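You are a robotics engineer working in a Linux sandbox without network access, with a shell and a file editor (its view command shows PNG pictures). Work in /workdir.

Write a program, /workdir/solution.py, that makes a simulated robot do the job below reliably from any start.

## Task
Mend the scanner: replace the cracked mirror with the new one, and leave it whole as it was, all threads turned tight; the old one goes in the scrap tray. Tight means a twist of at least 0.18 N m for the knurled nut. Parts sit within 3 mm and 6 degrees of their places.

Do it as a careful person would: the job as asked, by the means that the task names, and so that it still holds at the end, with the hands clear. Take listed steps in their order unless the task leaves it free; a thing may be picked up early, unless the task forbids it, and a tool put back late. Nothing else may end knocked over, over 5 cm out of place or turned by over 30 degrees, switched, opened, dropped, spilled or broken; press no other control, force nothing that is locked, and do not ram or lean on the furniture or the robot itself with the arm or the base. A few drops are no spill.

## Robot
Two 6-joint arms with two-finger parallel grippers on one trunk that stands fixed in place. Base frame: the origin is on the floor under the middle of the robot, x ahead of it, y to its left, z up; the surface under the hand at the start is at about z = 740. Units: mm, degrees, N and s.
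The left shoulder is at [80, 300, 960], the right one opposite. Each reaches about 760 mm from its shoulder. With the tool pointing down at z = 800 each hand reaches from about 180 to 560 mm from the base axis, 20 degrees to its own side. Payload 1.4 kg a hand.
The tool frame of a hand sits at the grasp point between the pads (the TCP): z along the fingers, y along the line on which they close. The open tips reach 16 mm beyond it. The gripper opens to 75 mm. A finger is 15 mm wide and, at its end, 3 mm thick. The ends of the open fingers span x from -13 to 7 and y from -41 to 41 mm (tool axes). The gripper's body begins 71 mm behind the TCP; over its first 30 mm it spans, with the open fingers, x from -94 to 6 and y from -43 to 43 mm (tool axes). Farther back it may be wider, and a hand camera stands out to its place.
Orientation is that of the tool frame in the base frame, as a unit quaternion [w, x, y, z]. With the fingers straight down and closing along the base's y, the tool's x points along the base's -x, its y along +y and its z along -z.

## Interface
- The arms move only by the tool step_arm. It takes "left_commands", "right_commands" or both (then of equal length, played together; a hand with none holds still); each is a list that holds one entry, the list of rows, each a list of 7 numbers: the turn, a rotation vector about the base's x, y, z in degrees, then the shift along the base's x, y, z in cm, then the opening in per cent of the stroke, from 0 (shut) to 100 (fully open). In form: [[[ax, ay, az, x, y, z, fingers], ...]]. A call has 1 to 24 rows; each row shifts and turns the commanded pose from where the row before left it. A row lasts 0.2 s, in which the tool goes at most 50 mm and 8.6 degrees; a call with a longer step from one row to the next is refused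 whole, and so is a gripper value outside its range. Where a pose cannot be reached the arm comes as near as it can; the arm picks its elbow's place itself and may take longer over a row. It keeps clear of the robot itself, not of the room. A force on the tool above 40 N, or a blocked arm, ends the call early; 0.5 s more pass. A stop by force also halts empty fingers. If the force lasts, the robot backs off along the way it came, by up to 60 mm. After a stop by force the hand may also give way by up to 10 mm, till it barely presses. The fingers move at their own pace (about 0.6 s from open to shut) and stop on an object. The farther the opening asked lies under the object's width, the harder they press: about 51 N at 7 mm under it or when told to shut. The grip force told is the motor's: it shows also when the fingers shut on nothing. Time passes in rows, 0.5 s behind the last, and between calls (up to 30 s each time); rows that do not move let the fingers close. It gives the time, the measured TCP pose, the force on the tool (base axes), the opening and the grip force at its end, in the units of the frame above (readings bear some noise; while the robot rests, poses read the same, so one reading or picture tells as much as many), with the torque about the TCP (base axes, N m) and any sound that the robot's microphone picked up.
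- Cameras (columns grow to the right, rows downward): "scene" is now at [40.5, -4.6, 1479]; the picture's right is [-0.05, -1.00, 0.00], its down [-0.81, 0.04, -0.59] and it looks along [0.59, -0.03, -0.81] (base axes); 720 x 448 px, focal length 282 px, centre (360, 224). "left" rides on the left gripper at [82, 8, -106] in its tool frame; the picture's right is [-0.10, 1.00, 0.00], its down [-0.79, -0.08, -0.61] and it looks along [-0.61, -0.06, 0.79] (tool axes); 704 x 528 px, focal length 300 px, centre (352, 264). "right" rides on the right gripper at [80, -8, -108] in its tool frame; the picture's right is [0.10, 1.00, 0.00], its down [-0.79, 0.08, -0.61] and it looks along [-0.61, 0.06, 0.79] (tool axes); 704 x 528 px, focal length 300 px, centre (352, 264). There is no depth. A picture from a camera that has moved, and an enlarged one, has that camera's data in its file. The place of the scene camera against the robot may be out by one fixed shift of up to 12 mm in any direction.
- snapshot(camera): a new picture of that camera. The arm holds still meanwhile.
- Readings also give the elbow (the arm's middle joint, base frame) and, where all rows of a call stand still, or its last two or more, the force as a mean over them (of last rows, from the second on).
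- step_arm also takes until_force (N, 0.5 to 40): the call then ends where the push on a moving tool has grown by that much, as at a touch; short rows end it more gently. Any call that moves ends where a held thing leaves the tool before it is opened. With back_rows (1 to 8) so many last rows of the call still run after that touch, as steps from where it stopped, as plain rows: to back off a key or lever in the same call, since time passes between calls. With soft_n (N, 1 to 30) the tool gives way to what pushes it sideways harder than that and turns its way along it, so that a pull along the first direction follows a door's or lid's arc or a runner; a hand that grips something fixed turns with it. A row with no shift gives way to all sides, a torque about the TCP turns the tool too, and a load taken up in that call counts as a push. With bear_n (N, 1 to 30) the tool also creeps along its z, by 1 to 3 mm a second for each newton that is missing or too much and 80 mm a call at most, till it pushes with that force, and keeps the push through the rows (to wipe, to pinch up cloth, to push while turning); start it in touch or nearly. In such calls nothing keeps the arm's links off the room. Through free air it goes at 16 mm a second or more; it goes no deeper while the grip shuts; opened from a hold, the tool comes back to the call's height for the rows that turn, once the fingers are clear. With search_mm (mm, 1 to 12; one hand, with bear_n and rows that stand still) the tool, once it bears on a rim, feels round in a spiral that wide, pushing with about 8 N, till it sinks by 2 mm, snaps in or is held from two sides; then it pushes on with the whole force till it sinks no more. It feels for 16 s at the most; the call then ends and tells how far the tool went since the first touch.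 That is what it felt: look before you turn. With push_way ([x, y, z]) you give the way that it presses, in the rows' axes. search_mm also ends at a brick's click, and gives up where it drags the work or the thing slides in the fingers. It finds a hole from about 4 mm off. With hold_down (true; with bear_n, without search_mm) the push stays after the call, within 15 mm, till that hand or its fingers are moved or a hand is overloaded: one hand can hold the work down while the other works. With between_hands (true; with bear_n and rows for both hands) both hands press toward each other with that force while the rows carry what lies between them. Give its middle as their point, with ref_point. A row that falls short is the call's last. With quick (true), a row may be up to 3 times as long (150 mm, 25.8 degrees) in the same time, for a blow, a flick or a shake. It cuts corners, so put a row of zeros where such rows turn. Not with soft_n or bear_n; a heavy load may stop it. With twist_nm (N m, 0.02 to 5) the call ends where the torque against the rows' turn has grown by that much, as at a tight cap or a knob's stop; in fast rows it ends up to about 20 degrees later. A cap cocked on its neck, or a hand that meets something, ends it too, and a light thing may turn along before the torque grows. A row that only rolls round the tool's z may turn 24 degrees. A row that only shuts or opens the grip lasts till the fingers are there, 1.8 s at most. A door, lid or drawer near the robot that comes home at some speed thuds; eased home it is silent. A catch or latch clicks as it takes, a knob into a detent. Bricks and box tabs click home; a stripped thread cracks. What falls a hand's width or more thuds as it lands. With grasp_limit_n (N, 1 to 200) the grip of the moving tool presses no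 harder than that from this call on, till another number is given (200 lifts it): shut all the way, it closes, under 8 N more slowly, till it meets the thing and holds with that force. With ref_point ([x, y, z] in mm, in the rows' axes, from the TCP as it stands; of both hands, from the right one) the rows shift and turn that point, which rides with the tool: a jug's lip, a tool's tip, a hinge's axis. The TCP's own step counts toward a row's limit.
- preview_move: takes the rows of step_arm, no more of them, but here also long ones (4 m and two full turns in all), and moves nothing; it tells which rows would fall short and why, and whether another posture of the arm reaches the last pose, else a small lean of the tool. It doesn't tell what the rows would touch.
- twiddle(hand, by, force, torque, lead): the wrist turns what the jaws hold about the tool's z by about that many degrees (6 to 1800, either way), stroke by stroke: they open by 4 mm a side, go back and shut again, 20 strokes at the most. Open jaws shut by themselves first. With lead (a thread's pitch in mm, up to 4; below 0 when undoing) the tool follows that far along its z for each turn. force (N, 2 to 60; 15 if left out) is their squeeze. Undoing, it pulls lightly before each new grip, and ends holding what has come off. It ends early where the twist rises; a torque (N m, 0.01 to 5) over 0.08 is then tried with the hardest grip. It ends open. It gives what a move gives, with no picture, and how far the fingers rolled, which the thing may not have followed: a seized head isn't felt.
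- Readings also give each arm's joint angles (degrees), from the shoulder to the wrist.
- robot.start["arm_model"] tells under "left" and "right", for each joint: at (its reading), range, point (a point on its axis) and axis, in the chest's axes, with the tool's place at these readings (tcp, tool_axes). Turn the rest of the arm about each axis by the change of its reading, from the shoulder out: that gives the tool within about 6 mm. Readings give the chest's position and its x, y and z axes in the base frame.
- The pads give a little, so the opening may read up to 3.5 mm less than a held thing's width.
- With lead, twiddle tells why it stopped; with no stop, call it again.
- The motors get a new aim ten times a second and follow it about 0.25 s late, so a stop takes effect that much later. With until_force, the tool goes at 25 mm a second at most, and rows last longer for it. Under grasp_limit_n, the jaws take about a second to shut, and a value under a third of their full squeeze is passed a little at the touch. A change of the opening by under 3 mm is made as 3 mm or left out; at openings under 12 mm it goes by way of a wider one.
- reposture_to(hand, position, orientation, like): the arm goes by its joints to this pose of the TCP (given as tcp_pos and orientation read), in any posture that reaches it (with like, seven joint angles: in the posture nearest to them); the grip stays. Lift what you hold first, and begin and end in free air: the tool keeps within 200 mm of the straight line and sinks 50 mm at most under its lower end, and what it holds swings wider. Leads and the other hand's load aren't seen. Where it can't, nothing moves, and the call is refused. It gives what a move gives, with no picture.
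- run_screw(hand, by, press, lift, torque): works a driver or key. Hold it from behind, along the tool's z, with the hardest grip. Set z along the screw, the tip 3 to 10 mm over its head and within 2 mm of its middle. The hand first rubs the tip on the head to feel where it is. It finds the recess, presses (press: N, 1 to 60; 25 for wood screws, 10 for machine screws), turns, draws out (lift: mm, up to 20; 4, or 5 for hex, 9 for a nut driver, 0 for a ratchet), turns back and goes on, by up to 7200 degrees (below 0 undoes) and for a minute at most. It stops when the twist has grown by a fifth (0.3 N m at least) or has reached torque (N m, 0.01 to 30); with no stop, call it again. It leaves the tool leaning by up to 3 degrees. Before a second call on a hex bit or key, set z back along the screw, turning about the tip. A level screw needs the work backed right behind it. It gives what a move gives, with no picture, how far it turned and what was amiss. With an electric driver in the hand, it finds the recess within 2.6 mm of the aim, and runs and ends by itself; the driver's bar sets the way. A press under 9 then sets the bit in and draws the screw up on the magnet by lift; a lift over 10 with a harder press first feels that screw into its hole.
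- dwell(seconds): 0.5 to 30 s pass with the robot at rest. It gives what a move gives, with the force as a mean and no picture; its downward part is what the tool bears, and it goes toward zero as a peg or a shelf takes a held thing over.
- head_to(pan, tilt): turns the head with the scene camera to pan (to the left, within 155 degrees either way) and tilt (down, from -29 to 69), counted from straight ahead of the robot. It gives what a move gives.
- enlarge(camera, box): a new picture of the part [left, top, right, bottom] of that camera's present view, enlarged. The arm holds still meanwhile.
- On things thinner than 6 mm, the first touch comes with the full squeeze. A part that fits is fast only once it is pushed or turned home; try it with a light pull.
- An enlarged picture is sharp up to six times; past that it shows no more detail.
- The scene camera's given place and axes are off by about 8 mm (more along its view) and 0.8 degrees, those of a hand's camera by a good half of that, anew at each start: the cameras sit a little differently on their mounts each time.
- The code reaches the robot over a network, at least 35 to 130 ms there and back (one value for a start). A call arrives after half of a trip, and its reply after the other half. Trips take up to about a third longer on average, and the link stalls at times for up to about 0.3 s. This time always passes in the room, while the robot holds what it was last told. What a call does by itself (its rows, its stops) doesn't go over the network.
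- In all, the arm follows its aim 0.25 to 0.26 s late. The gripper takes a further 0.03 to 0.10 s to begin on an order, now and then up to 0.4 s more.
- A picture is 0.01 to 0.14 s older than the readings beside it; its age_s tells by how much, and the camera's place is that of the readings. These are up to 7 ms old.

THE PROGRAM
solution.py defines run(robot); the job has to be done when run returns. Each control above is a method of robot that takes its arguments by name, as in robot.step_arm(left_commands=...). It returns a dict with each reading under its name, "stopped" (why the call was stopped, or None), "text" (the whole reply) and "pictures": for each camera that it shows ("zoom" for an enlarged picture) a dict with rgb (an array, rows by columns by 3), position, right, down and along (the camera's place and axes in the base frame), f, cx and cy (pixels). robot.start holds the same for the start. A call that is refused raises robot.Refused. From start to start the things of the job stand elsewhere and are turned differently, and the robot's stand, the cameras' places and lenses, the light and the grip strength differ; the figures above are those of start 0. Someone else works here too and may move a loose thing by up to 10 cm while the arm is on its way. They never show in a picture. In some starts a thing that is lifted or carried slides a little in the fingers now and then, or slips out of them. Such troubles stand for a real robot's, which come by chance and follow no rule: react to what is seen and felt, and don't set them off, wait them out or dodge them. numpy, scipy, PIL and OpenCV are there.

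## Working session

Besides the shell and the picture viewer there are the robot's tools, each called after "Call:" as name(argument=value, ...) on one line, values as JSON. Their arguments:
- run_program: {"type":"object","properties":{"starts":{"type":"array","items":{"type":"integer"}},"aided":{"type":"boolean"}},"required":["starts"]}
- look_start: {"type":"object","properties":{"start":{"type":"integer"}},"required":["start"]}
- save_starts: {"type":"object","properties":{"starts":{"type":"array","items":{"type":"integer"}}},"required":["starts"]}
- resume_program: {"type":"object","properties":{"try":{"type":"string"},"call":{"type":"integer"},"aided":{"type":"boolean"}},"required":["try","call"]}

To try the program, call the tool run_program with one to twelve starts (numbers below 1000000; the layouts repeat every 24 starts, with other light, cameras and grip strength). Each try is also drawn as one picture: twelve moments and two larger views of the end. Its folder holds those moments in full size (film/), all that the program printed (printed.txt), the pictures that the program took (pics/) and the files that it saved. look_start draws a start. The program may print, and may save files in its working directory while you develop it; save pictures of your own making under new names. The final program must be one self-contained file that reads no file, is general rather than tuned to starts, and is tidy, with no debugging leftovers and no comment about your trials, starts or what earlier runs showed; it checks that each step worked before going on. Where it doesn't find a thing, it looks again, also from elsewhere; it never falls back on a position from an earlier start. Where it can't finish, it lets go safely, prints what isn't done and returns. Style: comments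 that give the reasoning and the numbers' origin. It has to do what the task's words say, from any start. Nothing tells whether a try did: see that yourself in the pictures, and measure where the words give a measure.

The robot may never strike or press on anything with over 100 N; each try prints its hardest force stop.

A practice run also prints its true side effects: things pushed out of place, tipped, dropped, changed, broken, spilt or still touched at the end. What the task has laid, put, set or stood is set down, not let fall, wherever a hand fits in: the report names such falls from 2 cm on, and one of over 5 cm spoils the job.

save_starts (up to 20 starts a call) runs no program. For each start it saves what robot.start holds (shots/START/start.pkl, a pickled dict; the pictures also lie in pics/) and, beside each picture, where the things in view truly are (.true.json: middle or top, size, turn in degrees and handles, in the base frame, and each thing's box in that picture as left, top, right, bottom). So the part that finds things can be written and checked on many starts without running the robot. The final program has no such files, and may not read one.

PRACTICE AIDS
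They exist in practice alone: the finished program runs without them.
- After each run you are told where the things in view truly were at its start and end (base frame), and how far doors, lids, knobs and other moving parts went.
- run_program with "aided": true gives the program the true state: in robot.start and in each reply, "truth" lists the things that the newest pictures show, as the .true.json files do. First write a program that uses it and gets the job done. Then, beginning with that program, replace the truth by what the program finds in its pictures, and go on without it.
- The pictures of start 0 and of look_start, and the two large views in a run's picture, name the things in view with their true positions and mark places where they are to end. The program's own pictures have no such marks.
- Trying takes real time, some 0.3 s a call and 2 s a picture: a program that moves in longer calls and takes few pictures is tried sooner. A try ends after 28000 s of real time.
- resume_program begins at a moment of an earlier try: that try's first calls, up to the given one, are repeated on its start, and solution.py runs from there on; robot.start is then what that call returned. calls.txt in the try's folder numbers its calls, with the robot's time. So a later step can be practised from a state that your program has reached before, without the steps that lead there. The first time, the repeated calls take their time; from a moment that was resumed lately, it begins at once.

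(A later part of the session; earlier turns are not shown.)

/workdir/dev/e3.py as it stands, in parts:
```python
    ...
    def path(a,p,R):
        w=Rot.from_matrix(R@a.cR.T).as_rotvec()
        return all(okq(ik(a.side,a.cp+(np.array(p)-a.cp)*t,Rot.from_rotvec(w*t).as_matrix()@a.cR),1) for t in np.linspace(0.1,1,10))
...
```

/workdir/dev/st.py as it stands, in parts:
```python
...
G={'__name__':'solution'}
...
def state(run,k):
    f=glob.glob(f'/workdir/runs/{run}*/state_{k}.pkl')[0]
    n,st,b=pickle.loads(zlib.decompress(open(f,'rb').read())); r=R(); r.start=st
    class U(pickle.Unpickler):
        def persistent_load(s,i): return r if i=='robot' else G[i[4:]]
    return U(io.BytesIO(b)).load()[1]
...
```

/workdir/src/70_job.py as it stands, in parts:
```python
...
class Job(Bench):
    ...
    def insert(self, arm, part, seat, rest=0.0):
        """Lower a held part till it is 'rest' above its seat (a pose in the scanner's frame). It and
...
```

```bash
cd /workdir && cat src/70_job.py
```

```text
# ---------------------------------------------------------------- the job

SQUEEZE = 5.5     # an opening this far under a part's width grips it with 35 N
THREAD = 6.0      # a nut runs this far on its stud, at 1 mm a turn, and then rests on the thread's start
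SNUG = 0.27       # the twist asked of the torque stop: half as much again as the task's 0.18 N m
TIGHT = 0.36      # the twist to be read, friction (0.1 at most) included; at 0.5 the scanner turns on the table


class Job(Bench):

    # ---- choosing grips and places

    def merits(self, part, T):
        merits = grip_merits(self.arms, part, T, self.blocks(part, min(TABLE, T[2, 3])))
        # Over a post, a camera that looks away from the scanner's middle sees little of it.
        out = (inv(T) @ self.survey.body())[:2, 3] / -POST
        away = np.maximum(out @ [np.cos(np.radians(YAWS)), np.sin(np.radians(YAWS))], 0) * (norm(out) < 1.1)
        return merits * np.where(merits > 0, 1 - 0.8 * away, 1)

    def preferred(self, merits):
        """A change of arms takes long, so the busy one is kept while it has room enough."""
        return merits * np.where(merits > 0, [[[1 if arm is self.busy else 0.3]] for arm in self.arms], 1)

    def spots(self, part, *near):
        """Free places on the table for a part, the handiest first. The room round them is for the
        fingers; the new mirror gets more, since a hand may have to lean far to take it."""
        cells = np.argwhere(self.map.room()[::5, ::5] > part.radius + 25) * 5
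        points = self.map.place(cells)
        keep = distances(points, self.blocks(part)[1:])[0].min(1) > part.radius + 45
        for other, room in ((self.new, 110), (self.tray, 100)):
            if other is not part and other.on == "table":
                keep &= norm(points - other.T[:3, 3], axis=1) > part.radius + room
        points = points[keep]
        reach = np.array([norm((points - arm.base)[:, :2], axis=1) for arm in self.arms])
        cost = 0
        for T in near:
            i = self.arms.index(self.busy) if len(near) == 1 else np.argmin([norm(T[:3, 3] - a.base) for a in self.arms])
            cost = cost + norm(points - T[:3, 3], axis=1) + 5 * np.maximum(abs(reach[i] - 360) - 70, 0)
        while np.isfinite(cost).any():
            p = points[cost.argmin()]
            cost[norm(points - p, axis=1) < 40] = np.inf
            yield upright(*p)

    def plan(self, part, goal, turns):
        """Arm, lean, the hand's yaw against the part's, and the pose at which to put the part down:
        the goal, or else a place on the table from which a new grip, or the other arm, reaches it.
        With no goal, any free place will do. The last value tells whether that ends the move."""
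        start = self.place(part)
        here = self.preferred(self.merits(part, start))
        enough = min(0, here.max() - 0.01)   # where it stands, a tight grip is better than none
        if enough < -0.7:
            raise Trouble(f"no hand can get at the {part.name}")
        here = np.where(here > enough, np.maximum(here, 0.01), here)
        if goal is not None:
            there = self.merits(part, goal)
            merit, i, lean, yaw, turn = common_grip(here, there, turns)
            if merit > 0:
                return self.arms[i], lean, yaw, goal @ upright(0, 0, 0, turn), True
        for _, spot in zip(range(12), self.spots(part, *[start] + [goal] * (goal is not None))):
            between, options = self.merits(part, spot), []
            for turn in YAWS:
                merit, i, lean, yaw, _ = common_grip(here, between, (turn,))
                if goal is not None:
                    merit = min(merit, common_grip(np.roll(between, -turn // 10, 2), there, turns)[0])
                options.append((merit, i, lean, yaw, turn))
            merit, i, lean, yaw, turn = max(options)
            if merit > 0:
                return self.arms[i], lean, yaw, spot @ upright(0, 0, 0, turn), goal is None
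        raise Trouble(f"no way is found to move the {part.name}")

    # ---- taking and putting

    def descend(self, arm, G, heights, mm=10):
        """Down in stages, each of which also takes out what friction has left of the last."""
        for height in heights:
            self.go(arm, raised(G, height), mm=mm, until_force=22 if mm <= 4 else None)

    def grip_pose(self, part, lean, yaw):
        T = self.place(part)
        return pinching(apply(T, (0, 0, part.pinch)), yaw_of(T) + yaw, lean)

    def pick(self, arm, part, lean, yaw):
        """Take a part that has just been looked at, and lift it clear of its guides."""
        planned, clear = self.place(part), part.height - part.pinch + 22
        arm.opening = part.width + PLAY
        self.travel(arm, self.grip_pose(part, lean, yaw))
        if part.on == "scanner" and not self.sight_body(arm):
            raise Trouble("the scanner isn't seen")
        self.expect(part, planned)
        self.descend(arm, self.grip_pose(part, lean, yaw), [clear], 20)
        if not (self.sight(arm, part) if part.on == "table" else self.sight_body(arm)):
            raise Trouble(f"the {part.name} isn't seen")
        self.expect(part, planned)
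        G = self.grip_pose(part, lean, yaw)
        arm.settle(raised(G, clear), 0.8)
        self.descend(arm, G, [6, 0], 8)
        arm.settle(G, 0.7)
        arm.grip(part.width - SQUEEZE)
        self.lift(arm, part, G)

    def expect(self, part, planned):
        if norm(gap(planned, self.place(part))[[0, 1, 5]]) > 12:
            raise Trouble(f"the {part.name} has been moved")

    def lift(self, arm, part, G):
        if not self.holds(arm, part):
            raise Trouble(f"the fingers have missed the {part.name}")
        seat = part.T if part.on == "scanner" else None
        part.T, part.on = inv(G) @ self.place(part), arm
        self.go(arm, raised(G, 10), mm=4)
        if seat is not None:
            found = self.fit_body(arm)
            if found is None or (arm.camera @ found.T @ seat)[2, 3] - DECK - seat[2, 3] > 4:
                self.go(arm, G, mm=4)
                self.release(arm, part, "scanner", seat)
                raise Trouble(f"the {part.name} doesn't seem to come away from the scanner")
            for height in np.arange(part.guide + 10, 16, -15)[::-1]:
                self.go(arm, raised(G, height), mm=5)
        self.sight_held(arm, part)

    def release(self, arm, part, on, T):
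        """Let go of a part that has come to stand at T, and draw the hand up clear of it."""
        part.on, part.T = on, T
        arm.grip(part.width + PLAY)
        self.go(arm, raised(arm.tool, part.height - part.pinch + 22), mm=10)

    def fits(self, arm, part, T, least):
        """Whether the hand has room to put its load at T."""
        G = T @ inv(part.T)
        return min(arm_room(arm, G), hand_room(G, part.width + PLAY, self.blocks(floor=T[2, 3] - 2))) > least

    def check_spot(self, arm, part, T):
        """Something may have been put there since the head looked."""
        table = TableMap(arm.picture(), arm.camera)
        hidden = table.shadow(apply(self.place(part), part.points), 12) | ~table.seen
        taken = table.shadow(cylinder(part.radius + 12, 0, 0) + [*T[:2, 3], TABLE]) & ~hidden & ~table.bare
        if taken.sum() > 25:
            self.map.bare &= ~taken
            raise Trouble(f"the place for the {part.name} is taken")

    def set_down(self, arm, part, T, in_tray=False):
        self.travel(arm, T @ inv(part.T))
        self.sight_held(arm, part)
        if in_tray:
            if not (self.sight(arm, self.tray) or self.find(arm, self.tray)):
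                raise Trouble("the scrap tray is lost")
            T = upright(*self.tray.T[:2, 3], T[2, 3], yaw_of(T))
            self.travel(arm, T @ inv(part.T))
        else:
            self.check_spot(arm, part, T)
        if not self.fits(arm, part, T, 0.3):
            raise Trouble(f"the hand has no room to put the {part.name} down")
        self.descend(arm, T @ inv(part.T), [20, 10], 15)
        arm.sink(10, 4)
        if abs(self.place(part)[2, 3] - T[2, 3]) > 8:
            raise Trouble(f"the {part.name} meets something over the table")
        self.release(arm, part, "table", levelled(self.place(part)))
        if not self.sight(arm, part):
            raise Trouble(f"the {part.name} isn't standing where it was put")

    def park(self, arm, part):
        """Put a held part on any free place that this grip reaches."""
        for (_, spot), roll in product(zip(range(15), self.spots(part, self.place(part))), (0, 35, -35, 70, -70)):
            T = spot @ upright(0, 0, 0, bearing(arm, spot[:3, 3]) + roll - yaw_of(inv(part.T)))
            if self.fits(arm, part, T, 0.6):
                return self.set_down(arm, part, T)
        raise Trouble(f"no place is free for the {part.name}")

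    def recover(self):
        """After a mishap: empty the hand, gently, and get it clear of the work."""
        arm = self.busy
        arm.take(self.robot.dwell(seconds=0.5))
        part = self.load(arm)
        if part is not None and self.holds(arm, part):
            return self.park(arm, part)
        if part is not None:
            part.on, part.T, part.astray = "table", self.place(part), True
        arm.grip(max(arm.opening, (arm.width if part is None else part.width) + 6))
        self.go(arm, over(arm.tool, 18), mm=8)

    def withdraw(self):
        """Leave the table with empty hands. A part for which no place is found is lowered where it is."""
        for _ in range(3):
            with suppress(Trouble, self.robot.Refused):
                self.recover()
                return self.stand_aside(self.busy)
        if self.load(self.busy) is not None:
            self.busy.sink(self.place(self.load(self.busy))[2, 3] - TABLE, 4)
        self.busy.grip(min(self.busy.width + PLAY, 75))
        self.busy.move(over(self.busy.tool, 60), mm=8)

    def insert(self, arm, part, seat, rest=0.0):
        """Lower a held part till it is 'rest' above its seat (a pose in the scanner's frame). It and
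        the scanner are measured from the same place, so the errors of arm and camera cancel."""
        def goal():
            return self.survey.body() @ seat @ inv(part.T)

        def height():
            return arm.tool[2, 3] - goal()[2, 3] - rest

        self.travel(arm, goal())
        for attempt in range(4):
            for _ in range(2):
                self.sight_held(arm, part)
                if not self.sight_body(arm):
                    raise Trouble("the scanner isn't seen")
                if not self.fits(arm, part, self.survey.body() @ seat, 0.3):
                    raise Trouble(f"the hand has no room to fit the {part.name}")
                if norm(gap(arm.tool, goal())[[0, 1, 5]]) > 8:
                    self.travel(arm, goal())
                    continue
                self.descend(arm, goal(), [part.guide + 12], 12)
            arm.settle(raised(goal(), part.guide + 12), 0.5)
            self.descend(arm, goal(), [part.guide + 7, part.guide + 3], 5)
            for push in (5, 9, 9):
                if arm.sink(height(), push):
                    return self.release(arm, part, "scanner", raised(seat, rest))
                if push > 5:
                    arm.feel_in()
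            self.go(arm, raised(goal(), part.guide + 12), mm=5)
        raise Trouble(f"the {part.name} won't go into its seat")

    def check_seat(self, arm, part):
        """Look whether a part sits well within the task's 3 mm and 6 degrees of where it was put.
        One view may err, so it is only taken to be wrong when two agree on that."""
        meant, wrong = part.T, []
        for T in self.find_seated(arm, part, True, lifts=(0, 4)):
            miss = gap(meant, T)
            if norm(miss[:2]) < 2.2 and miss[2] < 1.8 and tilt_of(T) < 3 and (abs(miss[5]) < 3 or part is not self.new):
                return
            wrong.append(miss)
            if len(wrong) == 2:
                part.T = moved(meant, np.mean(wrong, 0))
                raise Trouble(f"the {part.name} doesn't sit right")
        part.astray = True
        raise Trouble(f"the {part.name} isn't seen in its seat")

    def locate(self, part):
        """Look at a part before taking it. One that has fallen may be in or on its seat, or near by."""
        last = self.place(part)
        if part.astray and norm((inv(self.survey.body() @ part.seat) @ last)[:2, 3]) < 40:
            part.on, part.T = "scanner", upright(*part.seat[:3, 3], yaw_of(inv(self.survey.body()) @ last))
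            for T in self.find_seated(self.busy, part, reach=4, turns=part.yaws_to_search(),
                                      lifts=range(0, part.guide + 3, 3)):
                part.T, part.astray = T, False
                return
        if part.astray:
            part.on, part.T = "table", upright(*last[:2, 3], TABLE, yaw_of(last))
        if not self.find(self.busy, part):
            raise Trouble(f"the {part.name if part.on == 'table' else 'scanner'} is lost")
        part.astray = False

    def bring(self, part, goal=None):
        """Move a part to "tray", to its "seat", or with no goal to any free place on the table."""
        for _ in range(6):
            self.locate(part)
            T = {None: None, "tray": raised(self.tray.T, 4), "seat": self.survey.body() @ part.seat}[goal]
            arm, lean, yaw, T, last = self.plan(part, T, part.turns if goal == "seat" else YAWS)
            if arm is not self.busy:
                self.employ(arm)
                continue
            seat = inv(self.survey.body()) @ T
            self.pick(arm, part, lean, yaw)
            if last and goal == "seat":
                self.insert(arm, part, seat, THREAD * (part in self.nuts))
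                self.check_seat(arm, part)
            else:
                self.set_down(arm, part, T, last and goal == "tray")
            if last:
                return
        raise Trouble(f"the {part.name} can't be brought to its place")

    # ---- the nuts

    def nut_pose(self, nut, lean, yaw):
        return pinching(apply(self.place(nut), (0, 0, nut.pinch)), yaw, lean)

    def reach_nut(self, nut, loosen):
        """Set the open fingers round a nut. Gives the arm, its lean and the ends of a stroke."""
        self.employ(max(self.arms, key=lambda arm: np.diff(self.sweep(arm, nut)[1:]) * (1 + (arm is self.busy))))
        arm = self.busy
        if not self.find(arm, nut):
            raise Trouble("the scanner is lost")
        lean, low, high = self.sweep(arm, nut)
        if high - low < 20:
            raise Trouble("no hand can turn the nut")
        first, last = (low, high) if loosen else (high, low)
        planned, arm.opening = self.place(nut), nut.width + PLAY
        self.travel(arm, self.nut_pose(nut, lean, first))
        if not self.sight_body(arm):
            raise Trouble("the scanner isn't seen")
        self.expect(nut, planned)
        arm.settle(raised(self.nut_pose(nut, lean, first), 24), 0.8)
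        self.descend(arm, self.nut_pose(nut, lean, first), [0], 8)
        return arm, lean, first, last

    def swing(self, arm, nut, lean, last, opening, step, **options):
        """Set the fingers' opening, then turn the hand about the nut to the yaw 'last'."""
        middle = bearing(arm, arm.tool[:3, 3])
        first = middle + wrap(yaw_of(arm.tool) - middle)
        # Only the wrist's roll is light enough to turn by 'step' a row; the other joints get 4 degrees.
        path = [posture(arm.base, self.nut_pose(nut, lean, yaw))[0][:5] for yaw in np.linspace(first, last, 12)]
        rows = max(abs(last - first) / step, abs(np.diff(path, axis=0)).max(1).sum() / 4)
        yaws = np.linspace(first, last, 1 + int(np.clip(np.ceil(rows), 1, 20)))[1:]
        steps = [np.zeros(6)] * 2 + arm.steps_along([self.nut_pose(nut, lean, yaw) for yaw in yaws], 100, 25)
        done = arm.play(steps, [opening] * len(steps), quick=True, **options)
        return done, abs(middle + wrap(yaw_of(arm.tool) - middle) - first)

    def rise_of(self, arm, nut):
        """Look how far a nut stands above its seat. That also keeps the strokes true to the stud."""
        if not self.sight_body(arm):
            raise Trouble("the scanner isn't seen")
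        T = self.sight_seated(arm, nut, [0.2, 0.2, 3, 0.3, 0.3, 0.1], lifts=range(-4, 5, 2))
        return None if T is None else T[2, 3] - nut.seat[2, 3]

    def unscrew(self, nut):
        arm, lean, first, last = self.reach_nut(nut, True)
        turns = nut.T[2, 3] - nut.seat[2, 3]
        for stroke in range(int(12 * 360 / abs(last - first))):
            arm.settle(self.nut_pose(nut, lean, first), 0.8, 2)
            _, angle = self.swing(arm, nut, lean, last, nut.width - (7.5 if stroke == 0 else 4.5), 16)
            turns += angle / 360
            nut.T = raised(nut.seat, min(turns, THREAD))
            self.swing(arm, nut, lean, first, nut.width + PLAY, 23)
            if stroke % 3 == 0 or turns > THREAD + 1:
                rise = self.rise_of(arm, nut)
                if rise is not None and rise < min(turns, THREAD) - 1.2:   # the fingers have slipped on it
                    turns = max(rise, 0)
                if turns > THREAD + 1:
                    return self.go(arm, raised(arm.tool, 24), mm=10)
        raise Trouble("a nut won't come off")

    def screw(self, nut):
        arm, lean, first, last = self.reach_nut(nut, False)
        turns = THREAD - (nut.T[2, 3] - nut.seat[2, 3])
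        for stroke in range(int(12 * 360 / abs(last - first))):
            arm.settle(self.nut_pose(nut, lean, first), 0.8, 2)
            free, angle = self.swing(arm, nut, lean, last, nut.width - 2.5, 16, twist_nm=0.15)
            turns += angle / 360
            nut.T = raised(nut.seat, max(THREAD - turns, 0))
            self.swing(arm, nut, lean, first, nut.width + PLAY, 23)
            if stroke % 3 == 2 or not free or turns > THREAD + 1.5:
                rise = self.rise_of(arm, nut)
                if rise is not None and rise > max(THREAD - turns, 0) + 1.5:
                    turns = max(THREAD - rise, 0)
                elif turns > THREAD - 1.5 and not free or turns > THREAD + 1.5:
                    break
        else:
            raise Trouble("a nut won't run down")
        nut.T = nut.seat
        self.tighten(arm, nut, lean, first, last)

    def tighten(self, arm, nut, lean, first, last):
        """With the hardest grip, since a lighter one slips on the knurl. The torque stop discounts the
        joints' friction but leaves nothing to read, so the last degrees are turned step by step."""
        for _ in range(20):
            arm.settle(self.nut_pose(nut, lean, first), 0.6)
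            arm.grip(0)
            free, angle = self.swing(arm, nut, lean, first - min(30, (first - last) / 2), 0, 2, twist_nm=SNUG)
            twists = [0.0, 0.0]
            while not free and np.mean(twists[-2:]) < TIGHT and len(twists) < 14:
                angle += 2
                step = gap(*(arm.reading_for(self.nut_pose(nut, lean, first - a)) for a in (angle - 2, angle)))
                arm.play([step, np.zeros(6)])
                twists.append(arm.torque[2])
            self.swing(arm, nut, lean, first, nut.width + PLAY, 8)
            self.rise_of(arm, nut)
            twist = np.convolve(twists, [0.5, 0.5]).max()
            if twist > SNUG + 0.03:
                print(f"A nut is tight: the twist read {twist:.2f} N m.")
                return self.go(arm, raised(arm.tool, 24), mm=10)
        raise Trouble("a nut won't tighten")

    def take_nut_off(self, nut):
        if nut.astray:
            self.locate(nut)
        if nut.on == "scanner":
            self.unscrew(nut)
        self.bring(nut)

    def put_nut_on(self, nut):
        if nut.astray:
            self.locate(nut)
        if nut.on != "scanner" or nut.T[2, 3] - nut.seat[2, 3] > THREAD + 1.8:
            self.bring(nut, "seat")
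        self.screw(nut)

    # ---- all of it

    def note_facing(self):
        """The body looks alike from both sides; the cracked mirror shows which way the new one must face."""
        for _ in self.viewpoints(self.busy, self.survey.body()[:3, 3]):
            T = self.sight_seated(self.busy, self.old, [1, 1, 1, 0.3, 0.3, 10], turns=range(0, 360, 30)) \
                if self.sight_body(self.busy) else None
            if T is not None:
                square = 90 * round(yaw_of(T) / 90)
                self.old.T = self.new.seat = upright(0, 0, 0, square if abs(yaw_of(T) - square) < 10 else yaw_of(T))
                return
        raise Trouble("the cracked mirror isn't seen")

    def steps(self):
        stack = [self.head, self.window, self.shield]
        steps = [("find the things", self.overview)]
        steps += [("take a nut off", self.take_nut_off, nut) for nut in self.nuts]
        steps += [(f"take the {part.name} off", self.bring, part) for part in stack]
        steps += [("see which way the mirror faces", self.note_facing),
                  ("put the cracked mirror in the scrap tray", self.bring, self.old, "tray")]
        steps += [(f"fit the {part.name}", self.bring, part, "seat") for part in [self.new] + stack[::-1]]
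        return steps + [("put a nut on and turn it tight", self.put_nut_on, nut) for nut in self.nuts[::-1]]
```

```bash
cd /workdir && cat dev/trace.py dev/verbose.py dev/rep.py dev/st.py dev/mkres.py; cat build.sh
```

```text
# ======== DEV TRACE (not part of the final program)
import pickle, time, base64, zlib, io, traceback
np.set_printoptions(precision=1, suppress=True, linewidth=220)
LOG=[]; OUT=open('trace.txt','w'); JOB=[None]; LAST={}
def tr(*a): print(*a,file=OUT,flush=True)
_ti=Trouble.__init__
def _tinit(s,*a): _ti(s,*a); tr('!!! TROUBLE',*a)
Trouble.__init__=_tinit
class Proxy:
    def __init__(s,robot,start=None,n=0):
        s._r=robot; s.start=start or robot.start; s.n=n; s.Refused=robot.Refused; s.t=0; s.truth={}
    def __getattr__(s,name):
        f=getattr(s._r,name)
        def g(**kw):
            s.n+=1; r=f(**kw); s.t=r.get('t',s.t)
            if r.get('truth'): s.truth=r['truth']
            x=' | '.join(l for l in r['text'].split('\n') if not l.startswith(('left_','right_','t:','chest','head pan','stopped','truth')) and l.strip() and 'joints allow' not in l and 'stops so far' not in l) if name=='step_arm' else ''
            if r.get('stopped') or x: tr('      ! call',s.n,'t',s.t,(r.get('stopped') or '')[:110],'|',x[:260])
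            return r
        return g
class _P(pickle.Pickler):
    def persistent_id(s,o):
        if isinstance(o,Proxy): return 'robot'
        if isinstance(o,type) and globals().get(o.__name__) is o and o.__module__==Proxy.__module__: return 'cls:'+o.__name__
        return None
def checkpoint(job,k):
    r=job.robot; st={k:v for k,v in r.start.items() if k!='pictures'}
    st['pictures']={c:dict(p,rgb=np.zeros_like(p['rgb'])) for c,p in r.start['pictures'].items()}
    b=io.BytesIO(); _P(b,2).dump((k,job))
    open(f'state_{k}.pkl','wb').write(zlib.compress(pickle.dumps((r.n,st,b.getvalue())),9))
def restore(robot,blob):
    n,st,b=pickle.loads(zlib.decompress(base64.b64decode(blob))); r=Proxy(robot,st,n)
    class U(pickle.Unpickler):
        def persistent_load(s,i): return r if i=='robot' else globals()[i[4:]]
    return U(io.BytesIO(b)).load()
_pi=Picture.__init__
def _init(self,d): _pi(self,d); self.raw=np.asarray(d['rgb'])
Picture.__init__=_init
_search=search; COUNT=[0]
def search(picture,edges_at,expected,spread,reach,*a,**k):
    t0=time.process_time(); f=_search(picture,edges_at,expected,spread,reach,*a,**k); COUNT[0]+=1
    tr('      fit#%d reach %d n %d share %.2f'%(COUNT[0],reach,f.count,f.share),gap(np.eye(4),inv(expected)@f.T),'%.1fs'%(time.process_time()-t0))
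    im=np.ascontiguousarray(picture.raw[...,::-1]); pts,n,c=edges_at(f.T)
    if len(pts):
        uv=picture.project(pts); off,st=picture.edges(uv,n,c,3)
        for u,g in zip(uv,(abs(off)<1.5)&(st>2.5)): cv2.circle(im,tuple(np.round(u*16).astype(int)),16,(0,255,0) if g else (0,0,255),-1,cv2.LINE_AA,4)
    cv2.imwrite('fit_%04d.jpg'%COUNT[0],im,[cv2.IMWRITE_JPEG_QUALITY,80])
    return f
def brief(x):
    if isinstance(x,Part): return x.name
    if isinstance(x,Arm): return x.side
    if isinstance(x,np.ndarray) and x.shape==(4,4): return '[%.1f %.1f %.1f y%.1f t%.1f]'%(*x[:3,3],yaw_of(x),tilt_of(x))
    if isinstance(x,(tuple,list)): return '('+' '.join(brief(v) for v in x[:6])+')'
    if isinstance(x,float): return '%.1f'%x
    return str(x)[:20]
DEPTH=[0]
def traced(cls,name,after=None):
    f=getattr(cls,name)
    def g(self,*a,**k):
        r=JOB[0].robot; pad=' '*DEPTH[0]
        if not after: tr(pad+'>',name,*map(brief,a),'call',r.n,'t',r.t)
        DEPTH[0]+=1
        try: out=f(self,*a,**k)
        finally: DEPTH[0]-=1
        if after or out is not None: tr(pad+'<',name,*map(brief,a),k or '','=',brief(out),after(self,*a) if after else '')
        return out
    setattr(cls,name,g)
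def _arm(a,*_):
    j=JOB[0]; p=j.load(a); s='F%s Tz %.2f w %.1f'%(a.force,a.torque[2],a.width)
    if p: s+=' part-in-body %s'%(gap(p.seat,inv(j.survey.body())@j.place(p)))
    return s
def _true(j,name):
    return [(np.round(t['centre']).tolist(),t['yaw'],t.get('tilt')) for t in j.robot.truth if t['name'].endswith(name.split()[-1]) and 'centre' in t]
for n in 'employ pick set_down insert lift release unscrew screw reach_nut plan discover recover park tighten check_seat'.split(): traced(Job,n)
traced(Job,'sight_body',lambda j,*a:j.survey.x[:3]); traced(Job,'sight',lambda j,a,p,*_:brief(p.T)+str(_true(j,p.name)))
traced(Job,'sight_held',lambda j,a,p:_arm(a)); traced(Job,'sight_seated',lambda *a:''); traced(Job,'swing',lambda j,a,*_:_arm(a)); traced(Arm,'sink',_arm); traced(Arm,'feel_in',_arm); traced(Arm,'grip',_arm)
traced(Arm,'calibrate',lambda a:gap(a.nominal,a.mount))
_steps=Job.steps; FIRST=[0]; STOP=99
def steps(self):
    def wrap_step(k,name,action):
        def g(*a):
            if k>=STOP: raise SystemExit
            if k>LAST.get('k',FIRST[0]): checkpoint(self,k); LAST['k']=k
            tr('=== step',k,name,'call',self.robot.n,'t',self.robot.t); action(*a)
            if a: tr('TRUTH',_true(self,a[0].name),_true(self,'body'))
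        return g
    return [(s[0],wrap_step(k,s[0],s[1]),*s[2:]) for k,s in enumerate(_steps(self))][FIRST[0]:]
Job.steps=steps
_run=run; _Job=Job
def run(robot):
    global Job
    if 'STATE' in globals(): FIRST[0],job=restore(robot,STATE)
    else: job=_Job(Proxy(robot))
    JOB[0]=job
    class Same(_Job):
        def __new__(c,r): return job
    import types
    try: types.FunctionType(_run.__code__,dict(globals(),Job=lambda r:job))(job.robot)
    except SystemExit: print('stopped at step',STOP)
    except Exception: tr(traceback.format_exc()); print(traceback.format_exc()[-600:])
    print('calls',job.robot.n,'t',job.robot.t)

_play=Arm.play
def play(self,steps,openings=None,**o):
    before=self.reading; ok=_play(self,steps,openings,**o); s=np.sum(steps,0)
    tr('        play n%d asked'%len(steps),s,'got',gap(before,self.reading),'q',np.array(self.reply[self.side+'_joint angles']),'F',self.force,'w %.1f'%self.width,'lead',gap(self.reading,self.aim))
    return ok
Arm.play=play
_settle=Arm.settle
def settle(self,T,*a):
    ok=_settle(self,T,*a); tr('        settle',ok,gap(self.tool,T),'model q',posture(self.base,self.reading_for(T))[0]); return ok
Arm.settle=settle
"""summary of a batch: python3 dev/rep.py 027"""
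import sys,glob,re
for d in sorted(glob.glob(f'/workdir/runs/{sys.argv[1]}_*')):
    L=open(d+'/trace.txt').read().split('\n'); print('##',d.split('/')[-1],open(d+'/printed.txt').read().strip().split('\n')[-1]); step=''
    for i,l in enumerate(L):
        if l.startswith('=== step'): step=l.split()[2]
        if 'TROUBLE' in l or 'feel_in' in l or 'passed its limit' in l or 'heard' in l or 'out of reach' in l or re.search('reach 110',l) and step!='0': print('  s'+step,i+1,l.strip()[:150])
"""load a checkpoint offline: job=state('019_start28',17)"""
import sys,os,glob,base64,pickle,zlib,io
import numpy as np
os.chdir('/tmp')
G={'__name__':'solution'}
src=''.join(open(f).read() for f in sorted(glob.glob('/workdir/src/*.py')))
exec(compile(src,'solution','exec'),G)
class R: 
    Refused=Exception
def state(run,k):
    f=glob.glob(f'/workdir/runs/{run}*/state_{k}.pkl')[0]
    n,st,b=pickle.loads(zlib.decompress(open(f,'rb').read())); r=R(); r.start=st
    class U(pickle.Unpickler):
        def persistent_load(s,i): return r if i=='robot' else G[i[4:]]
    return U(io.BytesIO(b)).load()[1]
np.set_printoptions(precision=1,suppress=True,linewidth=200)
import sys,base64,zlib,pickle,glob
f=glob.glob(f'/workdir/runs/{sys.argv[1]}*/state_{sys.argv[2]}.pkl')[0]
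b=open(f,'rb').read()
open('/workdir/dev/res.py','w').write(f'\nSTATE={base64.b64encode(b).decode()!r}\n')
print(f,'call',pickle.loads(zlib.decompress(b))[0],len(b))
#!/bin/bash
cd /workdir; cat src/*.py > solution.py
for f in "$@"; do cat $f >> solution.py; done
python3 -m py_compile solution.py
```

```bash
cd /workdir && grep -n -B14 -m2 "falls short" runs/027_start55/trace.txt | cut -c1-220; echo; grep -n -B14 -m2 "falls short" runs/027_start59/trace.txt | cut -c1-220
```

```text
344-      fit#107 reach 120 n 85 share 0.94 [-24.  -66.   -1.4  -0.2  -0.1  -6.7] 3.5s
345-      fit#108 reach 10 n 208 share 0.91 [-0.1  0.   1.  -0.6 -0.8  2.9] 0.6s
346- < sight right new mirror  = True [416.1 -274.2 738.3 y-30.5 t0.0][([423.0, -270.0, 764.0], -27.0, 0), ([546.0, 101.0, 768.0], -32.0, 0)]
347-!!! TROUBLE the new mirror has been moved
348-> recover call 462 t 841.4
349- < grip 48.0  = None F[-3.5 -1.3  0.5] Tz 0.02 w 48.0
350-=== step 8 fit the new mirror call 465 t 851.9
351-      fit#109 reach 10 n 208 share 0.95 [ 0.6 -0.9  0.5 -0.  -0.1  3.8] 0.1s
352-< sight right new mirror False  = True [416.1 -275.3 738.8 y-26.6 t0.0][([423.0, -270.0, 764.0], -27.0, 0), ([546.0, 101.0, 768.0], -32.0, 0)]
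353-> plan new mirror [481.9 -73.4 786.0 y-22.5 t0.0] (0) call 469 t 855.7
354-< plan new mirror [481.9 -73.4 786.0 y-22.5 t0.0] (0)  = (right 10 10 [481.9 -73.4 786.0 y-22.5 t0.0] True) 
355-> pick right new mirror 10 10 call 469 t 855.7
356-      fit#110 reach 10 n 235 share 0.96 [-0.4  0.6 -0.8 -0.1 -0.2 -0.2] 0.1s
357- < sight right new mirror  = True [415.9 -274.6 738.0 y-26.8 t0.0][([423.0, -270.0, 764.0], -27.0, 0), ([546.0, 101.0, 768.0], -32.0, 0)]
358:!!! TROUBLE the right hand falls short of its place
359-> recover call 476 t 865.9
360- < grip 48.0  = None F[-0.3 -0.2 -0.1] Tz 0.01 w 48.0
361-=== step 8 fit the new mirror call 479 t 871.6
362-      fit#111 reach 10 n 209 share 0.95 [-0.6  0.9  1.1 -0.  -0.1  0.6] 0.1s
363-< sight right new mirror False  = True [415.8 -273.5 739.0 y-26.2 t0.0][([423.0, -270.0, 764.0], -27.0, 0), ([546.0, 101.0, 768.0], -32.0, 0)]
364-> plan new mirror [481.9 -73.4 786.0 y-22.5 t0.0] (0) call 483 t 875.2
365-< plan new mirror [481.9 -73.4 786.0 y-22.5 t0.0] (0)  = (right 10 10 [481.9 -73.4 786.0 y-22.5 t0.0] True) 
366-> pick right new mirror 10 10 call 483 t 875.2
367-      fit#112 reach 10 n 238 share 0.97 [ 0.7 -1.  -0.7 -0.1 -0.1 -0.6] 0.1s
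368- < sight right new mirror  = True [416.0 -274.7 738.3 y-26.8 t0.0][([423.0, -270.0, 764.0], -27.0, 0), ([546.0, 101.0, 768.0], -32.0, 0)]
369:!!! TROUBLE the right hand falls short of its place

484-> check_seat right laser head call 593 t 951.4
485-      fit#161 reach 8 n 132 share 0.92 [1.2 1.6 0.5 0.2 0.1 0.3] 0.1s
486- < sight_body right  = True [ 501.2 -284.3   60.9]
487-      fit#162 reach 0 n 124 share 0.76 [-0.3  0.4 -0.2  0.4  0.1 -0. ] 0.2s
488- < sight_seated right laser head (0.8 0.8 2 1.5 1.5 8) {'lifts': (0, 4)} = [-0.3 0.4 51.8 y-0.0 t0.5] 
489-TRUTH [([505.0, -284.0, 854.0], -119.0, 0)] [([506.0, -284.0, 800.0], -119.0, 0)]
490-=== step 12 put a nut on and turn it tight call 596 t 952.5
491-      fit#163 reach 10 n 51 share 0.65 [-1.  -0.8  0.8 -0.   0.  -5.1] 0.1s
492-< sight right nut False  = True [448.6 -404.9 740.6 y-48.5 t0.0][([468.0, -151.0, 747.0], 28.0, 0), ([454.0, -404.0, 747.0], -161.0, 0)]
493-> plan nut [475.9 -329.8 846.0 y60.9 t0.0] range(0, 360, 10) call 600 t 957.0
494-< plan nut [475.9 -329.8 846.0 y60.9 t0.0] range(0, 360, 10)  = (right 15 340 [475.9 -329.8 846.0 y60.9 t0.0] True) 
495-> pick right nut 15 340 call 600 t 957.0
496-      fit#164 reach 10 n 60 share 0.65 [ 0.2  0.8 -1.1  0.1  0.1  3.6] 0.1s
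497- < sight right nut  = True [449.3 -404.6 739.5 y-44.9 t0.0][([468.0, -151.0, 747.0], 28.0, 0), ([454.0, -404.0, 747.0], -161.0, 0)]
498:!!! TROUBLE the right hand falls short of its place
499-> recover call 607 t 967.7
500- < grip 44.6  = None F[ 0.1 -0.3  0.1] Tz 0.00 w 44.7
501-=== step 12 put a nut on and turn it tight call 610 t 974.3
502-      fit#165 reach 10 n 60 share 0.76 [ 0.  -1.4  1.3 -0.  -0.  -5.6] 0.1s
503-< sight right nut False  = True [448.3 -405.6 740.8 y-50.5 t0.0][([468.0, -151.0, 747.0], 28.0, 0), ([454.0, -404.0, 747.0], -161.0, 0)]
504-> plan nut [475.9 -329.8 846.0 y60.9 t0.0] range(0, 360, 10) call 614 t 978.7
505-< plan nut [475.9 -329.8 846.0 y60.9 t0.0] range(0, 360, 10)  = (right 15 340 [475.9 -329.8 846.0 y60.9 t0.0] True) 
506-> pick right nut 15 340 call 614 t 978.7
507-      fit#166 reach 10 n 63 share 0.68 [ 0.1  1.5 -1.5 -0.   0.1 -0.1] 0.1s
508- < sight right nut  = True [449.5 -404.7 739.2 y-50.6 t0.0][([468.0, -151.0, 747.0], 28.0, 0), ([454.0, -404.0, 747.0], -161.0, 0)]
509:!!! TROUBLE the right hand falls short of its place
```

```bash
cd /workdir && ls runs/027_start55 | grep -v fit_ | head -30; sed -n '470,480p' runs/027_start55/calls.txt | cut -c1-400
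```

```text
calls.txt
film
film.png
pics
printed.txt
solution.py
state_1.pkl
state_2.pkl
state_3.pkl
state_4.pkl
state_5.pkl
state_6.pkl
state_7.pkl
state_8.pkl
trace.txt
470 859.1 s step_arm
471 861.1 s step_arm
472 862.1 s dwell
473 862.2 s enlarge
474 863.6 s step_arm
475 864.8 s step_arm
476 865.9 s step_arm
477 867.0 s dwell
478 868.2 s step_arm
479 871.6 s step_arm
480 872.4 s step_arm
```

```bash
cd /workdir && sed -n 322,347p runs/027_start55/trace.txt | cut -c1-200; sed -n 369,440p runs/027_start55/trace.txt | grep -E "plan|TROUBLE" | cut -c1-200
```

```text
      fit#99 reach 2 n 145 share 0.90 [ 0.3  0.  -0.3  0.3 -0.4  0.3] 0.0s
      fit#100 reach 12 n 145 share 0.90 [ 0.3  0.  -0.3  0.3 -0.4  0.3] 0.3s
  < sight_held right cracked mirror  = None F[ 1.8  1.7 -2. ] Tz -0.04 w 28.8 part-in-body [ 108.7 -100.7  -39.     0.1   -0.7 -166.9]
> set_down right cracked mirror [535.8 96.1 740.8 y-30.4 t0.0] True call 439 t 808.8
      fit#101 reach 2 n 126 share 0.78 [-0.1 -0.1 -0.2  0.2 -0.6  0.8] 0.1s
      fit#102 reach 12 n 126 share 0.78 [-0.1 -0.1 -0.2  0.2 -0.6  0.8] 0.3s
 < sight_held right cracked mirror  = None F[-6.2 -5.  -2.3] Tz 0.01 w 28.8 part-in-body [  16.3 -179.1   98.1    0.7    1.4  173.2]
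      fit#103 reach 10 n 87 share 0.98 [-2.8  0.2  3.7 -0.1 -0.2 -0.7] 0.1s
 < sight right scrap tray  = True [536.0 93.3 740.6 y98.9 t0.0][([538.0, 96.0, 755.0], -81.0, 0)]
 < sink 10 4  = False F[-3.  -2.5  6.9] Tz 0.02 w 28.8 part-in-body [  10.8 -182.5  -42.5    1.1    3.2  171.9]
 > release right cracked mirror table [541.8 99.3 743.5 y-30.6 t0.0] call 448 t 822.8
  < grip 42.0  = None F[ 0.8  0.5 -0.1] Tz -0.02 w 42.0
      fit#104 reach 10 n 267 share 0.97 [-0.1 -0.5  2.6  0.2  0.1 -2.4] 0.1s
 < sight right cracked mirror  = True [541.5 98.9 746.2 y-33.0 t0.0][([474.0, -222.0, 764.0], -27.0, 0), ([546.0, 101.0, 768.0], -32.0, 0)]
TRUTH [([474.0, -222.0, 764.0], -27.0, 0), ([546.0, 101.0, 768.0], -32.0, 0)] [([488.0, -70.0, 800.0], -23.0, 0)]
=== step 8 fit the new mirror call 452 t 828.0
      fit#105 reach 10 n 214 share 0.98 [ 0.9  1.1  0.3  0.1 -0.1 -0.6] 0.1s
< sight right new mirror False  = True [467.2 -226.1 738.7 y-26.7 t0.0][([474.0, -222.0, 764.0], -27.0, 0), ([546.0, 101.0, 768.0], -32.0, 0)]
> plan new mirror [481.9 -73.4 786.0 y-22.5 t0.0] (0) call 456 t 835.0
< plan new mirror [481.9 -73.4 786.0 y-22.5 t0.0] (0)  = (right 10 10 [481.9 -73.4 786.0 y-22.5 t0.0] True) 
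> pick right new mirror 10 10 call 456 t 835.0
      fit#106 reach 10 n 10 share 0.04 [-8.7 -9.8 -0.   0.   0.  -0.5] 0.2s
      fit#107 reach 120 n 85 share 0.94 [-24.  -66.   -1.4  -0.2  -0.1  -6.7] 3.5s
      fit#108 reach 10 n 208 share 0.91 [-0.1  0.   1.  -0.6 -0.8  2.9] 0.6s
 < sight right new mirror  = True [416.1 -274.2 738.3 y-30.5 t0.0][([423.0, -270.0, 764.0], -27.0, 0), ([546.0, 101.0, 768.0], -32.0, 0)]
!!! TROUBLE the new mirror has been moved
!!! TROUBLE the right hand falls short of its place
> plan new mirror [481.9 -73.4 786.0 y-22.5 t0.0] (0) call 497 t 894.9
< plan new mirror [481.9 -73.4 786.0 y-22.5 t0.0] (0)  = (right 10 10 [481.9 -73.4 786.0 y-22.5 t0.0] True) 
!!! TROUBLE the right hand falls short of its place
> plan new mirror [481.9 -73.4 786.0 y-22.5 t0.0] (0) call 511 t 914.8
< plan new mirror [481.9 -73.4 786.0 y-22.5 t0.0] (0)  = (right 10 80 [481.9 -73.4 786.0 y-22.5 t0.0] True) 
!!! TROUBLE the right hand falls short of its place
> plan new mirror [481.9 -73.4 786.0 y-22.5 t0.0] (0) call 525 t 935.9
< plan new mirror [481.9 -73.4 786.0 y-22.5 t0.0] (0)  = (right 10 80 [481.9 -73.4 786.0 y-22.5 t0.0] True) 
!!! TROUBLE the right hand falls short of its place
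> plan new mirror [481.9 -73.4 786.0 y-22.5 t0.0] (0) call 539 t 957.5
< plan new mirror [481.9 -73.4 786.0 y-22.5 t0.0] (0)  = (right 10 80 [481.9 -73.4 786.0 y-22.5 t0.0] True) 
!!! TROUBLE the right hand falls short of its place
> plan new mirror [481.9 -73.4 786.0 y-22.5 t0.0] (0) call 553 t 978.9
< plan new mirror [481.9 -73.4 786.0 y-22.5 t0.0] (0)  = (right 10 80 [481.9 -73.4 786.0 y-22.5 t0.0] True) 
!!! TROUBLE the right hand falls short of its place
```

```bash
cd /workdir && cat > /tmp/a.py <<'E'
import sys; sys.path.insert(0,'/workdir/dev')
from st import *
for run in ['027_start55','027_start59','027_start48','027_start51','027_start50']:
    print(run)
    for k in range(1,14):
        try: j=state(run,k)
        except IndexError: break
        a=j.busy
        print(k,a.side,G['gap'](a.reading,a.aim),a.reading[:3,3],a.margin)
E
python3 /tmp/a.py
```

```text
027_start55
1 right [ 0.4  0.6 -0.7  0.1 -0.2  0.1] [ 423.5 -222.7  921. ] 0.0
2 right [-0.1 -0.9  6.  -0.  -0.1 -0.1] [363.6 -22.2 781.7] 0.0
3 right [-0.9 -1.3  3.5 -0.6  0.3 -0.3] [ 361.4 -130.5  784.2] 0.0
4 right [-0.3  0.   2.7 -0.3  0.6  0.2] [ 380.4 -372.3  802.1] 0.0
5 right [ 0.1  1.   5.4 -0.  -0.2  0.1] [311.3  49.2 820.9] 0.0
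6 right [-0.3 -1.6  2.  -0.4  0.  -0.1] [ 332.  -205.   786.3] 0.0
7 right [ 1.2 -1.8 -0.5 -0.6  0.5 -0.1] [454.3 -78.5 918.5] 0.0
8 right [ 5.   5.1 12.2  1.2 -1.5  0. ] [531.1  99.6 814.9] 0.0
027_start59
1 right [-1.1 -0.1  1.9  0.1 -0.   0.1] [ 293.5 -157.6  918.6] 0.0
2 right [-0.5 -0.3  5.6 -0.   0.  -0.1] [ 465.3 -150.9  778.8] 0.0
3 right [-1.2 -0.   4.4  0.  -0.1 -0.1] [ 453.4 -401.5  780.4] 0.0
4 right [-0.   0.3  1.8  0.2  0.3  0.1] [ 331.2 -435.1  799.5] 0.0
5 right [-1.3  0.2  3.  -0.  -0.1 -0. ] [ 361.3 -286.4  818.9] 0.0
6 right [-1.4 -0.4  5.1 -0.1 -0.1 -0.1] [ 438.5 -495.1  782.9] 0.0
7 right [-2.1 -2.5  4.7 -0.1  0.2  0. ] [ 472.8 -282.8  913.4] 0.0
8 right [ 2.7  2.6  8.9  0.4 -0.6 -0.1] [512.3   9.9 814.7] 0.0
9 right [-1.1 -0.6  4.5  0.1 -0.1 -0.1] [ 505.8 -283.9  858.6] 0.0
10 right [-1.2 -1.   4.6  0.1 -0.   0. ] [ 505.1 -283.5  828.7] 0.0
11 right [-0.8  1.5  5.5  0.  -0.1 -0. ] [ 504.7 -284.2  861.9] 0.0
12 right [11.2 -2.3 10.   0.  -3.2 -1.1] [ 491.6 -282.1  892.1] 0.0
027_start48
1 right [-0.3  1.9  1.   0.3 -0.2  0.1] [ 571.  -279.3  909. ] 0.0
2 right [-0.5 -0.4  3.3 -0.   0.2  0. ] [ 439.8 -169.5  780.6] 0.0
3 right [-1.3  0.2  4.3  0.1  0.3 -0.2] [ 466.5 -426.4  780. ] 0.0
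4 right [-1.1  0.3  3.6 -0.3 -0.1 -0.2] [ 418.3 -546.3  800.3] 0.0
5 right [-0.8 -1.3  3.8  0.   0.  -0. ] [ 379.8 -292.9  818.1] 0.0
6 right [-1.   0.1  2.5 -0.1 -0.1  0.1] [ 380.  -397.2  785.9] 0.0
7 right [ 0.1 -1.9  2.2 -0.4  0.3 -0.2] [ 471.2 -288.1  914.5] 0.0
8 right [ 1.  -0.1  6.9 -0.  -0.3 -0.1] [562.4 -93.3 814.8] 0.0
9 right [-0.1  0.3  5.2 -0.2  0.   0.1] [ 505.3 -292.1  856.9] 2.0
10 right [-0.9  0.4  5.3  0.1 -0.1  0. ] [ 504.1 -286.8  826.8] 2.0
11 right [-0.3 -0.9  5.5 -0.   0.1 -0. ] [ 502.2 -285.8  860.3] 2.0
12 right [-1.   0.3  7.   0.3 -0.2 -0. ] [ 502.6 -288.8  894.1] 2.0
13 right [ 0.4 -0.2  0.7  0.  -0.   0. ] [ 510.4 -344.7  890.2] 2.0
027_start51
1 right [-1.  -0.9 -1.9  0.1  0.   0. ] [ 536.4 -412.4  922.1] 0.0
2 right [ 0.9 -1.4  2.6 -0.4 -0.1 -0.2] [ 472.7 -182.1  783.9] 0.0
3 right [-0.5  0.6  4.   0.1 -0.1 -0. ] [ 454.  -376.   780.8] 0.0
4 right [-1.8  0.4  2.9  0.1  0.  -0. ] [ 406.6 -500.2  799.1] 0.0
5 right [ 0.9 -1.   3.9 -0.3  0.1 -0.5] [ 392.  -272.7  821.3] 0.0
6 right [-0.3 -1.5  3.4 -0.1 -0.1 -0.1] [ 385.8 -163.6  784.7] 0.0
7 right [-0.1  1.4  2.4 -0.3  0.2 -0.4] [ 501.5 -280.6  916.7] 0.0
8 right [ 3.1  1.1  9.5  0.6 -0.7 -0.1] [504.5  56.7 814.5] 0.0
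9 right [ 0.7  0.4  5.1  0.1 -0.   0. ] [ 533.8 -276.9  859.6] 4.0
10 right [ 0.8 -0.5  6.7 -0.1 -0.6  0. ] [ 534.5 -278.6  828.7] 4.0
11 right [ 1.1 -1.6  5.2  0.3 -0.4 -0.1] [ 531.1 -278.4  862.7] 4.0
12 right [-0.7 -0.5  5.2 -0.1 -0.  -0. ] [ 534.  -279.4  897.1] 4.0
13 right [ 0.1  0.4  1.3 -0.1 -0.1 -0. ] [ 508.  -324.6  891.5] 4.0
027_start50
1 right [-1.2  0.7 -0.7  0.1  0.1 -0.1] [ 553.4 -219.4  923.5] 0.0
2 right [ 0.4 -0.2  3.6  0.1  0.  -0. ] [354.1 -89.5 784.5] 0.0
3 right [ 0.3  0.2  3.7 -0.1 -0.1  0.1] [ 441.2 -268.2  783.4] 0.0
4 right [-0.9 -0.4  3.5  0.1 -0.1 -0. ] [ 470.5 -397.   799.6] 0.0
5 right [ 0.5 -0.   4.9  0.1  0.   0.1] [367.9   3.  824.2] 0.0
6 right [ 0.8 -0.2  3.6 -0.  -0.1  0.1] [ 367.5 -318.6  785.1] 0.0
7 right [-1.5 -1.3  1.8  0.1  0.3 -0.1] [ 420.4 -150.5  917.6] 0.0
8 right [ 0.6  0.1  7.9  0.4 -0.1  0. ] [496.2  65.7 820.2] 0.0
9 right [ 0.1 -0.4  5.2  0.1 -0.   0. ] [ 448.6 -139.6  863.8] 0.0
10 right [-0.1 -0.6  4.5  0.2 -0.  -0.2] [ 448.9 -140.7  831.3] 0.0
11 right [-1.  -0.2  3.8 -0.   0.2  0.1] [ 448.2 -138.6  865.4] 0.0
12 right [-0.4 -0.9  4.9 -0.3  0.1  0.1] [ 445.9 -137.4  899.4] 0.0
13 right [ 0.5 -0.2  0.9  0.  -0.3 -0.4] [ 441.1 -192.7  892.9] 0.0
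```

```bash
cd /workdir && grep -n -m1 -B32 "TROUBLE the scanner isn't seen" runs/027_start53/trace.txt | cut -c1-190; grep -n -A18 -m1 "TROUBLE the scanner isn't seen" runs/027_start53/trace.txt | cut -c1-190
```

```text
665- > lift left nut [436.1 133.6 756.4 y-14.4 t150.0] call 835 t 1540.8
666-      fit#208 reach 2 n 42 share 0.91 [ 0.2 -0.1  0.7 -0.  -0.3  0. ] 0.0s
667-      fit#209 reach 12 n 42 share 0.93 [ 1.6 -0.2  0.1  0.1 -0.9 -0.3] 0.2s
668-  < sight_held left nut  = None F[ 0.2  0.2 -2.3] Tz -0.01 w 25.5 part-in-body [-103.2  103.   -97.5   -0.    -0.1   42.6]
669-> insert left nut [52.0 -0.0 60.0 y0.0 t0.0] 6.0 call 838 t 1543.5
670-      fit#210 reach 2 n 40 share 0.89 [-0.9  0.1  0.3  0.   0.1 -0.2] 0.0s
671-      fit#211 reach 12 n 40 share 0.89 [-1.9  0.1  0.8  0.   0.8 -0.3] 0.2s
672- < sight_held left nut  = None F[10.9 -3.9  1.2] Tz 0.01 w 25.4 part-in-body [-3.   3.5 40.2  0.6  0.9 -0.1]
673-      fit#212 reach 8 n 122 share 0.96 [-0.  -2.9  1.   0.3 -0.1  0.2] 0.1s
674- < sight_body left  = True [498.5  31.7   3.1]
675-      fit#213 reach 2 n 40 share 0.89 [-0.6  0.   0.2  0.1  0.3 -0.2] 0.0s
676-      fit#214 reach 12 n 41 share 0.89 [ 2.7 -0.2 -1.2  0.1 -1.3  0.2] 0.2s
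677- < sight_held left nut  = None F[0.2 0.1 0.7] Tz -0.01 w 25.5 part-in-body [ 1.4  0.1 29.5 -0.1 -0.8 -0.5]
678-      fit#215 reach 8 n 117 share 0.96 [-0.9  0.2 -0.8  0.4 -0.1  0.3] 0.1s
679- < sight_body left  = True [498.5  31.6   3.1]
680- < sink 8.9 5  = True F[ 1.8 -0.3  6.9] Tz 0.01 w 25.5 part-in-body [-0.1 -1.2  3.9 -0.7 -0.7  0.2]
681- > release left nut scanner [52.0 -0.0 66.0 y0.0 t0.0] call 855 t 1564.2
682-  < grip 38.6  = None F[ 2.3 -0.7  2.1] Tz -0.03 w 38.5
683-> check_seat left nut call 857 t 1567.2
684-      fit#216 reach 8 n 143 share 0.94 [-0.3  0.2 -0.2  0.3 -0.1  0.2] 0.1s
685- < sight_body left  = True [498.5  31.6   3.1]
686-      fit#217 reach 0 n 70 share 0.85 [-0.1 -0.3 -0.1  0.6  0.4 -7.8] 0.1s
687- < sight_seated left nut (0.8 0.8 2 1.5 1.5 8) {'lifts': (0, 4)} = [51.9 -0.3 65.9 y-7.8 t0.7] 
688-> screw nut call 860 t 1568.3
689- > reach_nut nut False call 860 t 1568.3
690-  > employ left call 860 t 1568.3
691-      fit#218 reach 8 n 119 share 0.98 [-0.9 -0.2  1.1 -0.   0.2  0.3] 0.1s
692-  < sight_body left  = True [498.5  31.6   3.1]
693-      fit#219 reach 8 n 29 share 0.88 [-0.5  0.5  1.6 -0.1 -0.3  0.1] 0.1s
694-      fit#220 reach 110 n 23 share 1.00 [-19.9   3.4  15.    0.1   2.   -0.7] 7.9s
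695-      fit#221 reach 8 n 20 share 1.00 [ 2.1 -0.2  0.  -0.   0.1  0.5] 0.1s
696-  < sight_body left  = False [498.5  31.6   3.1]
697:!!! TROUBLE the scanner isn't seen
697:!!! TROUBLE the scanner isn't seen
698-> recover call 869 t 1577.2
699- < grip 44.5  = None F[-4.7  3.5 -0.9] Tz -0.03 w 44.5
700-=== step 13 put a nut on and turn it tight call 872 t 1589.1
701-> screw nut call 872 t 1589.1
702- > reach_nut nut False call 872 t 1589.1
703-  > employ left call 872 t 1589.1
704-      fit#222 reach 8 n 116 share 0.94 [ 0.2  1.6  0.3 -0.1  0.2  0.4] 0.1s
705-  < sight_body left  = True [498.4  31.6   3.1]
706-      fit#223 reach 8 n 15 share 1.00 [-2.4 -0.6 -0.1  0.  -0.1 -0.2] 0.1s
707-      fit#224 reach 110 n 28 share 0.97 [-10.6   0.8   1.6   0.    1.5  -2.1] 7.8s
708-      fit#225 reach 8 n 21 share 0.95 [-3.  -0.3  0.5 -0.1  0.   0.7] 0.1s
709-  < sight_body left  = False [498.4  31.6   3.1]
710-!!! TROUBLE the scanner isn't seen
711-> recover call 880 t 1596.9
712- < grip 44.5  = None F[-1.4  0.8 -0.3] Tz 0.02 w 44.5
713-=== step 13 put a nut on and turn it tight call 883 t 1608.7
714-> screw nut call 883 t 1608.7
715- > reach_nut nut False call 883 t 1608.7
```

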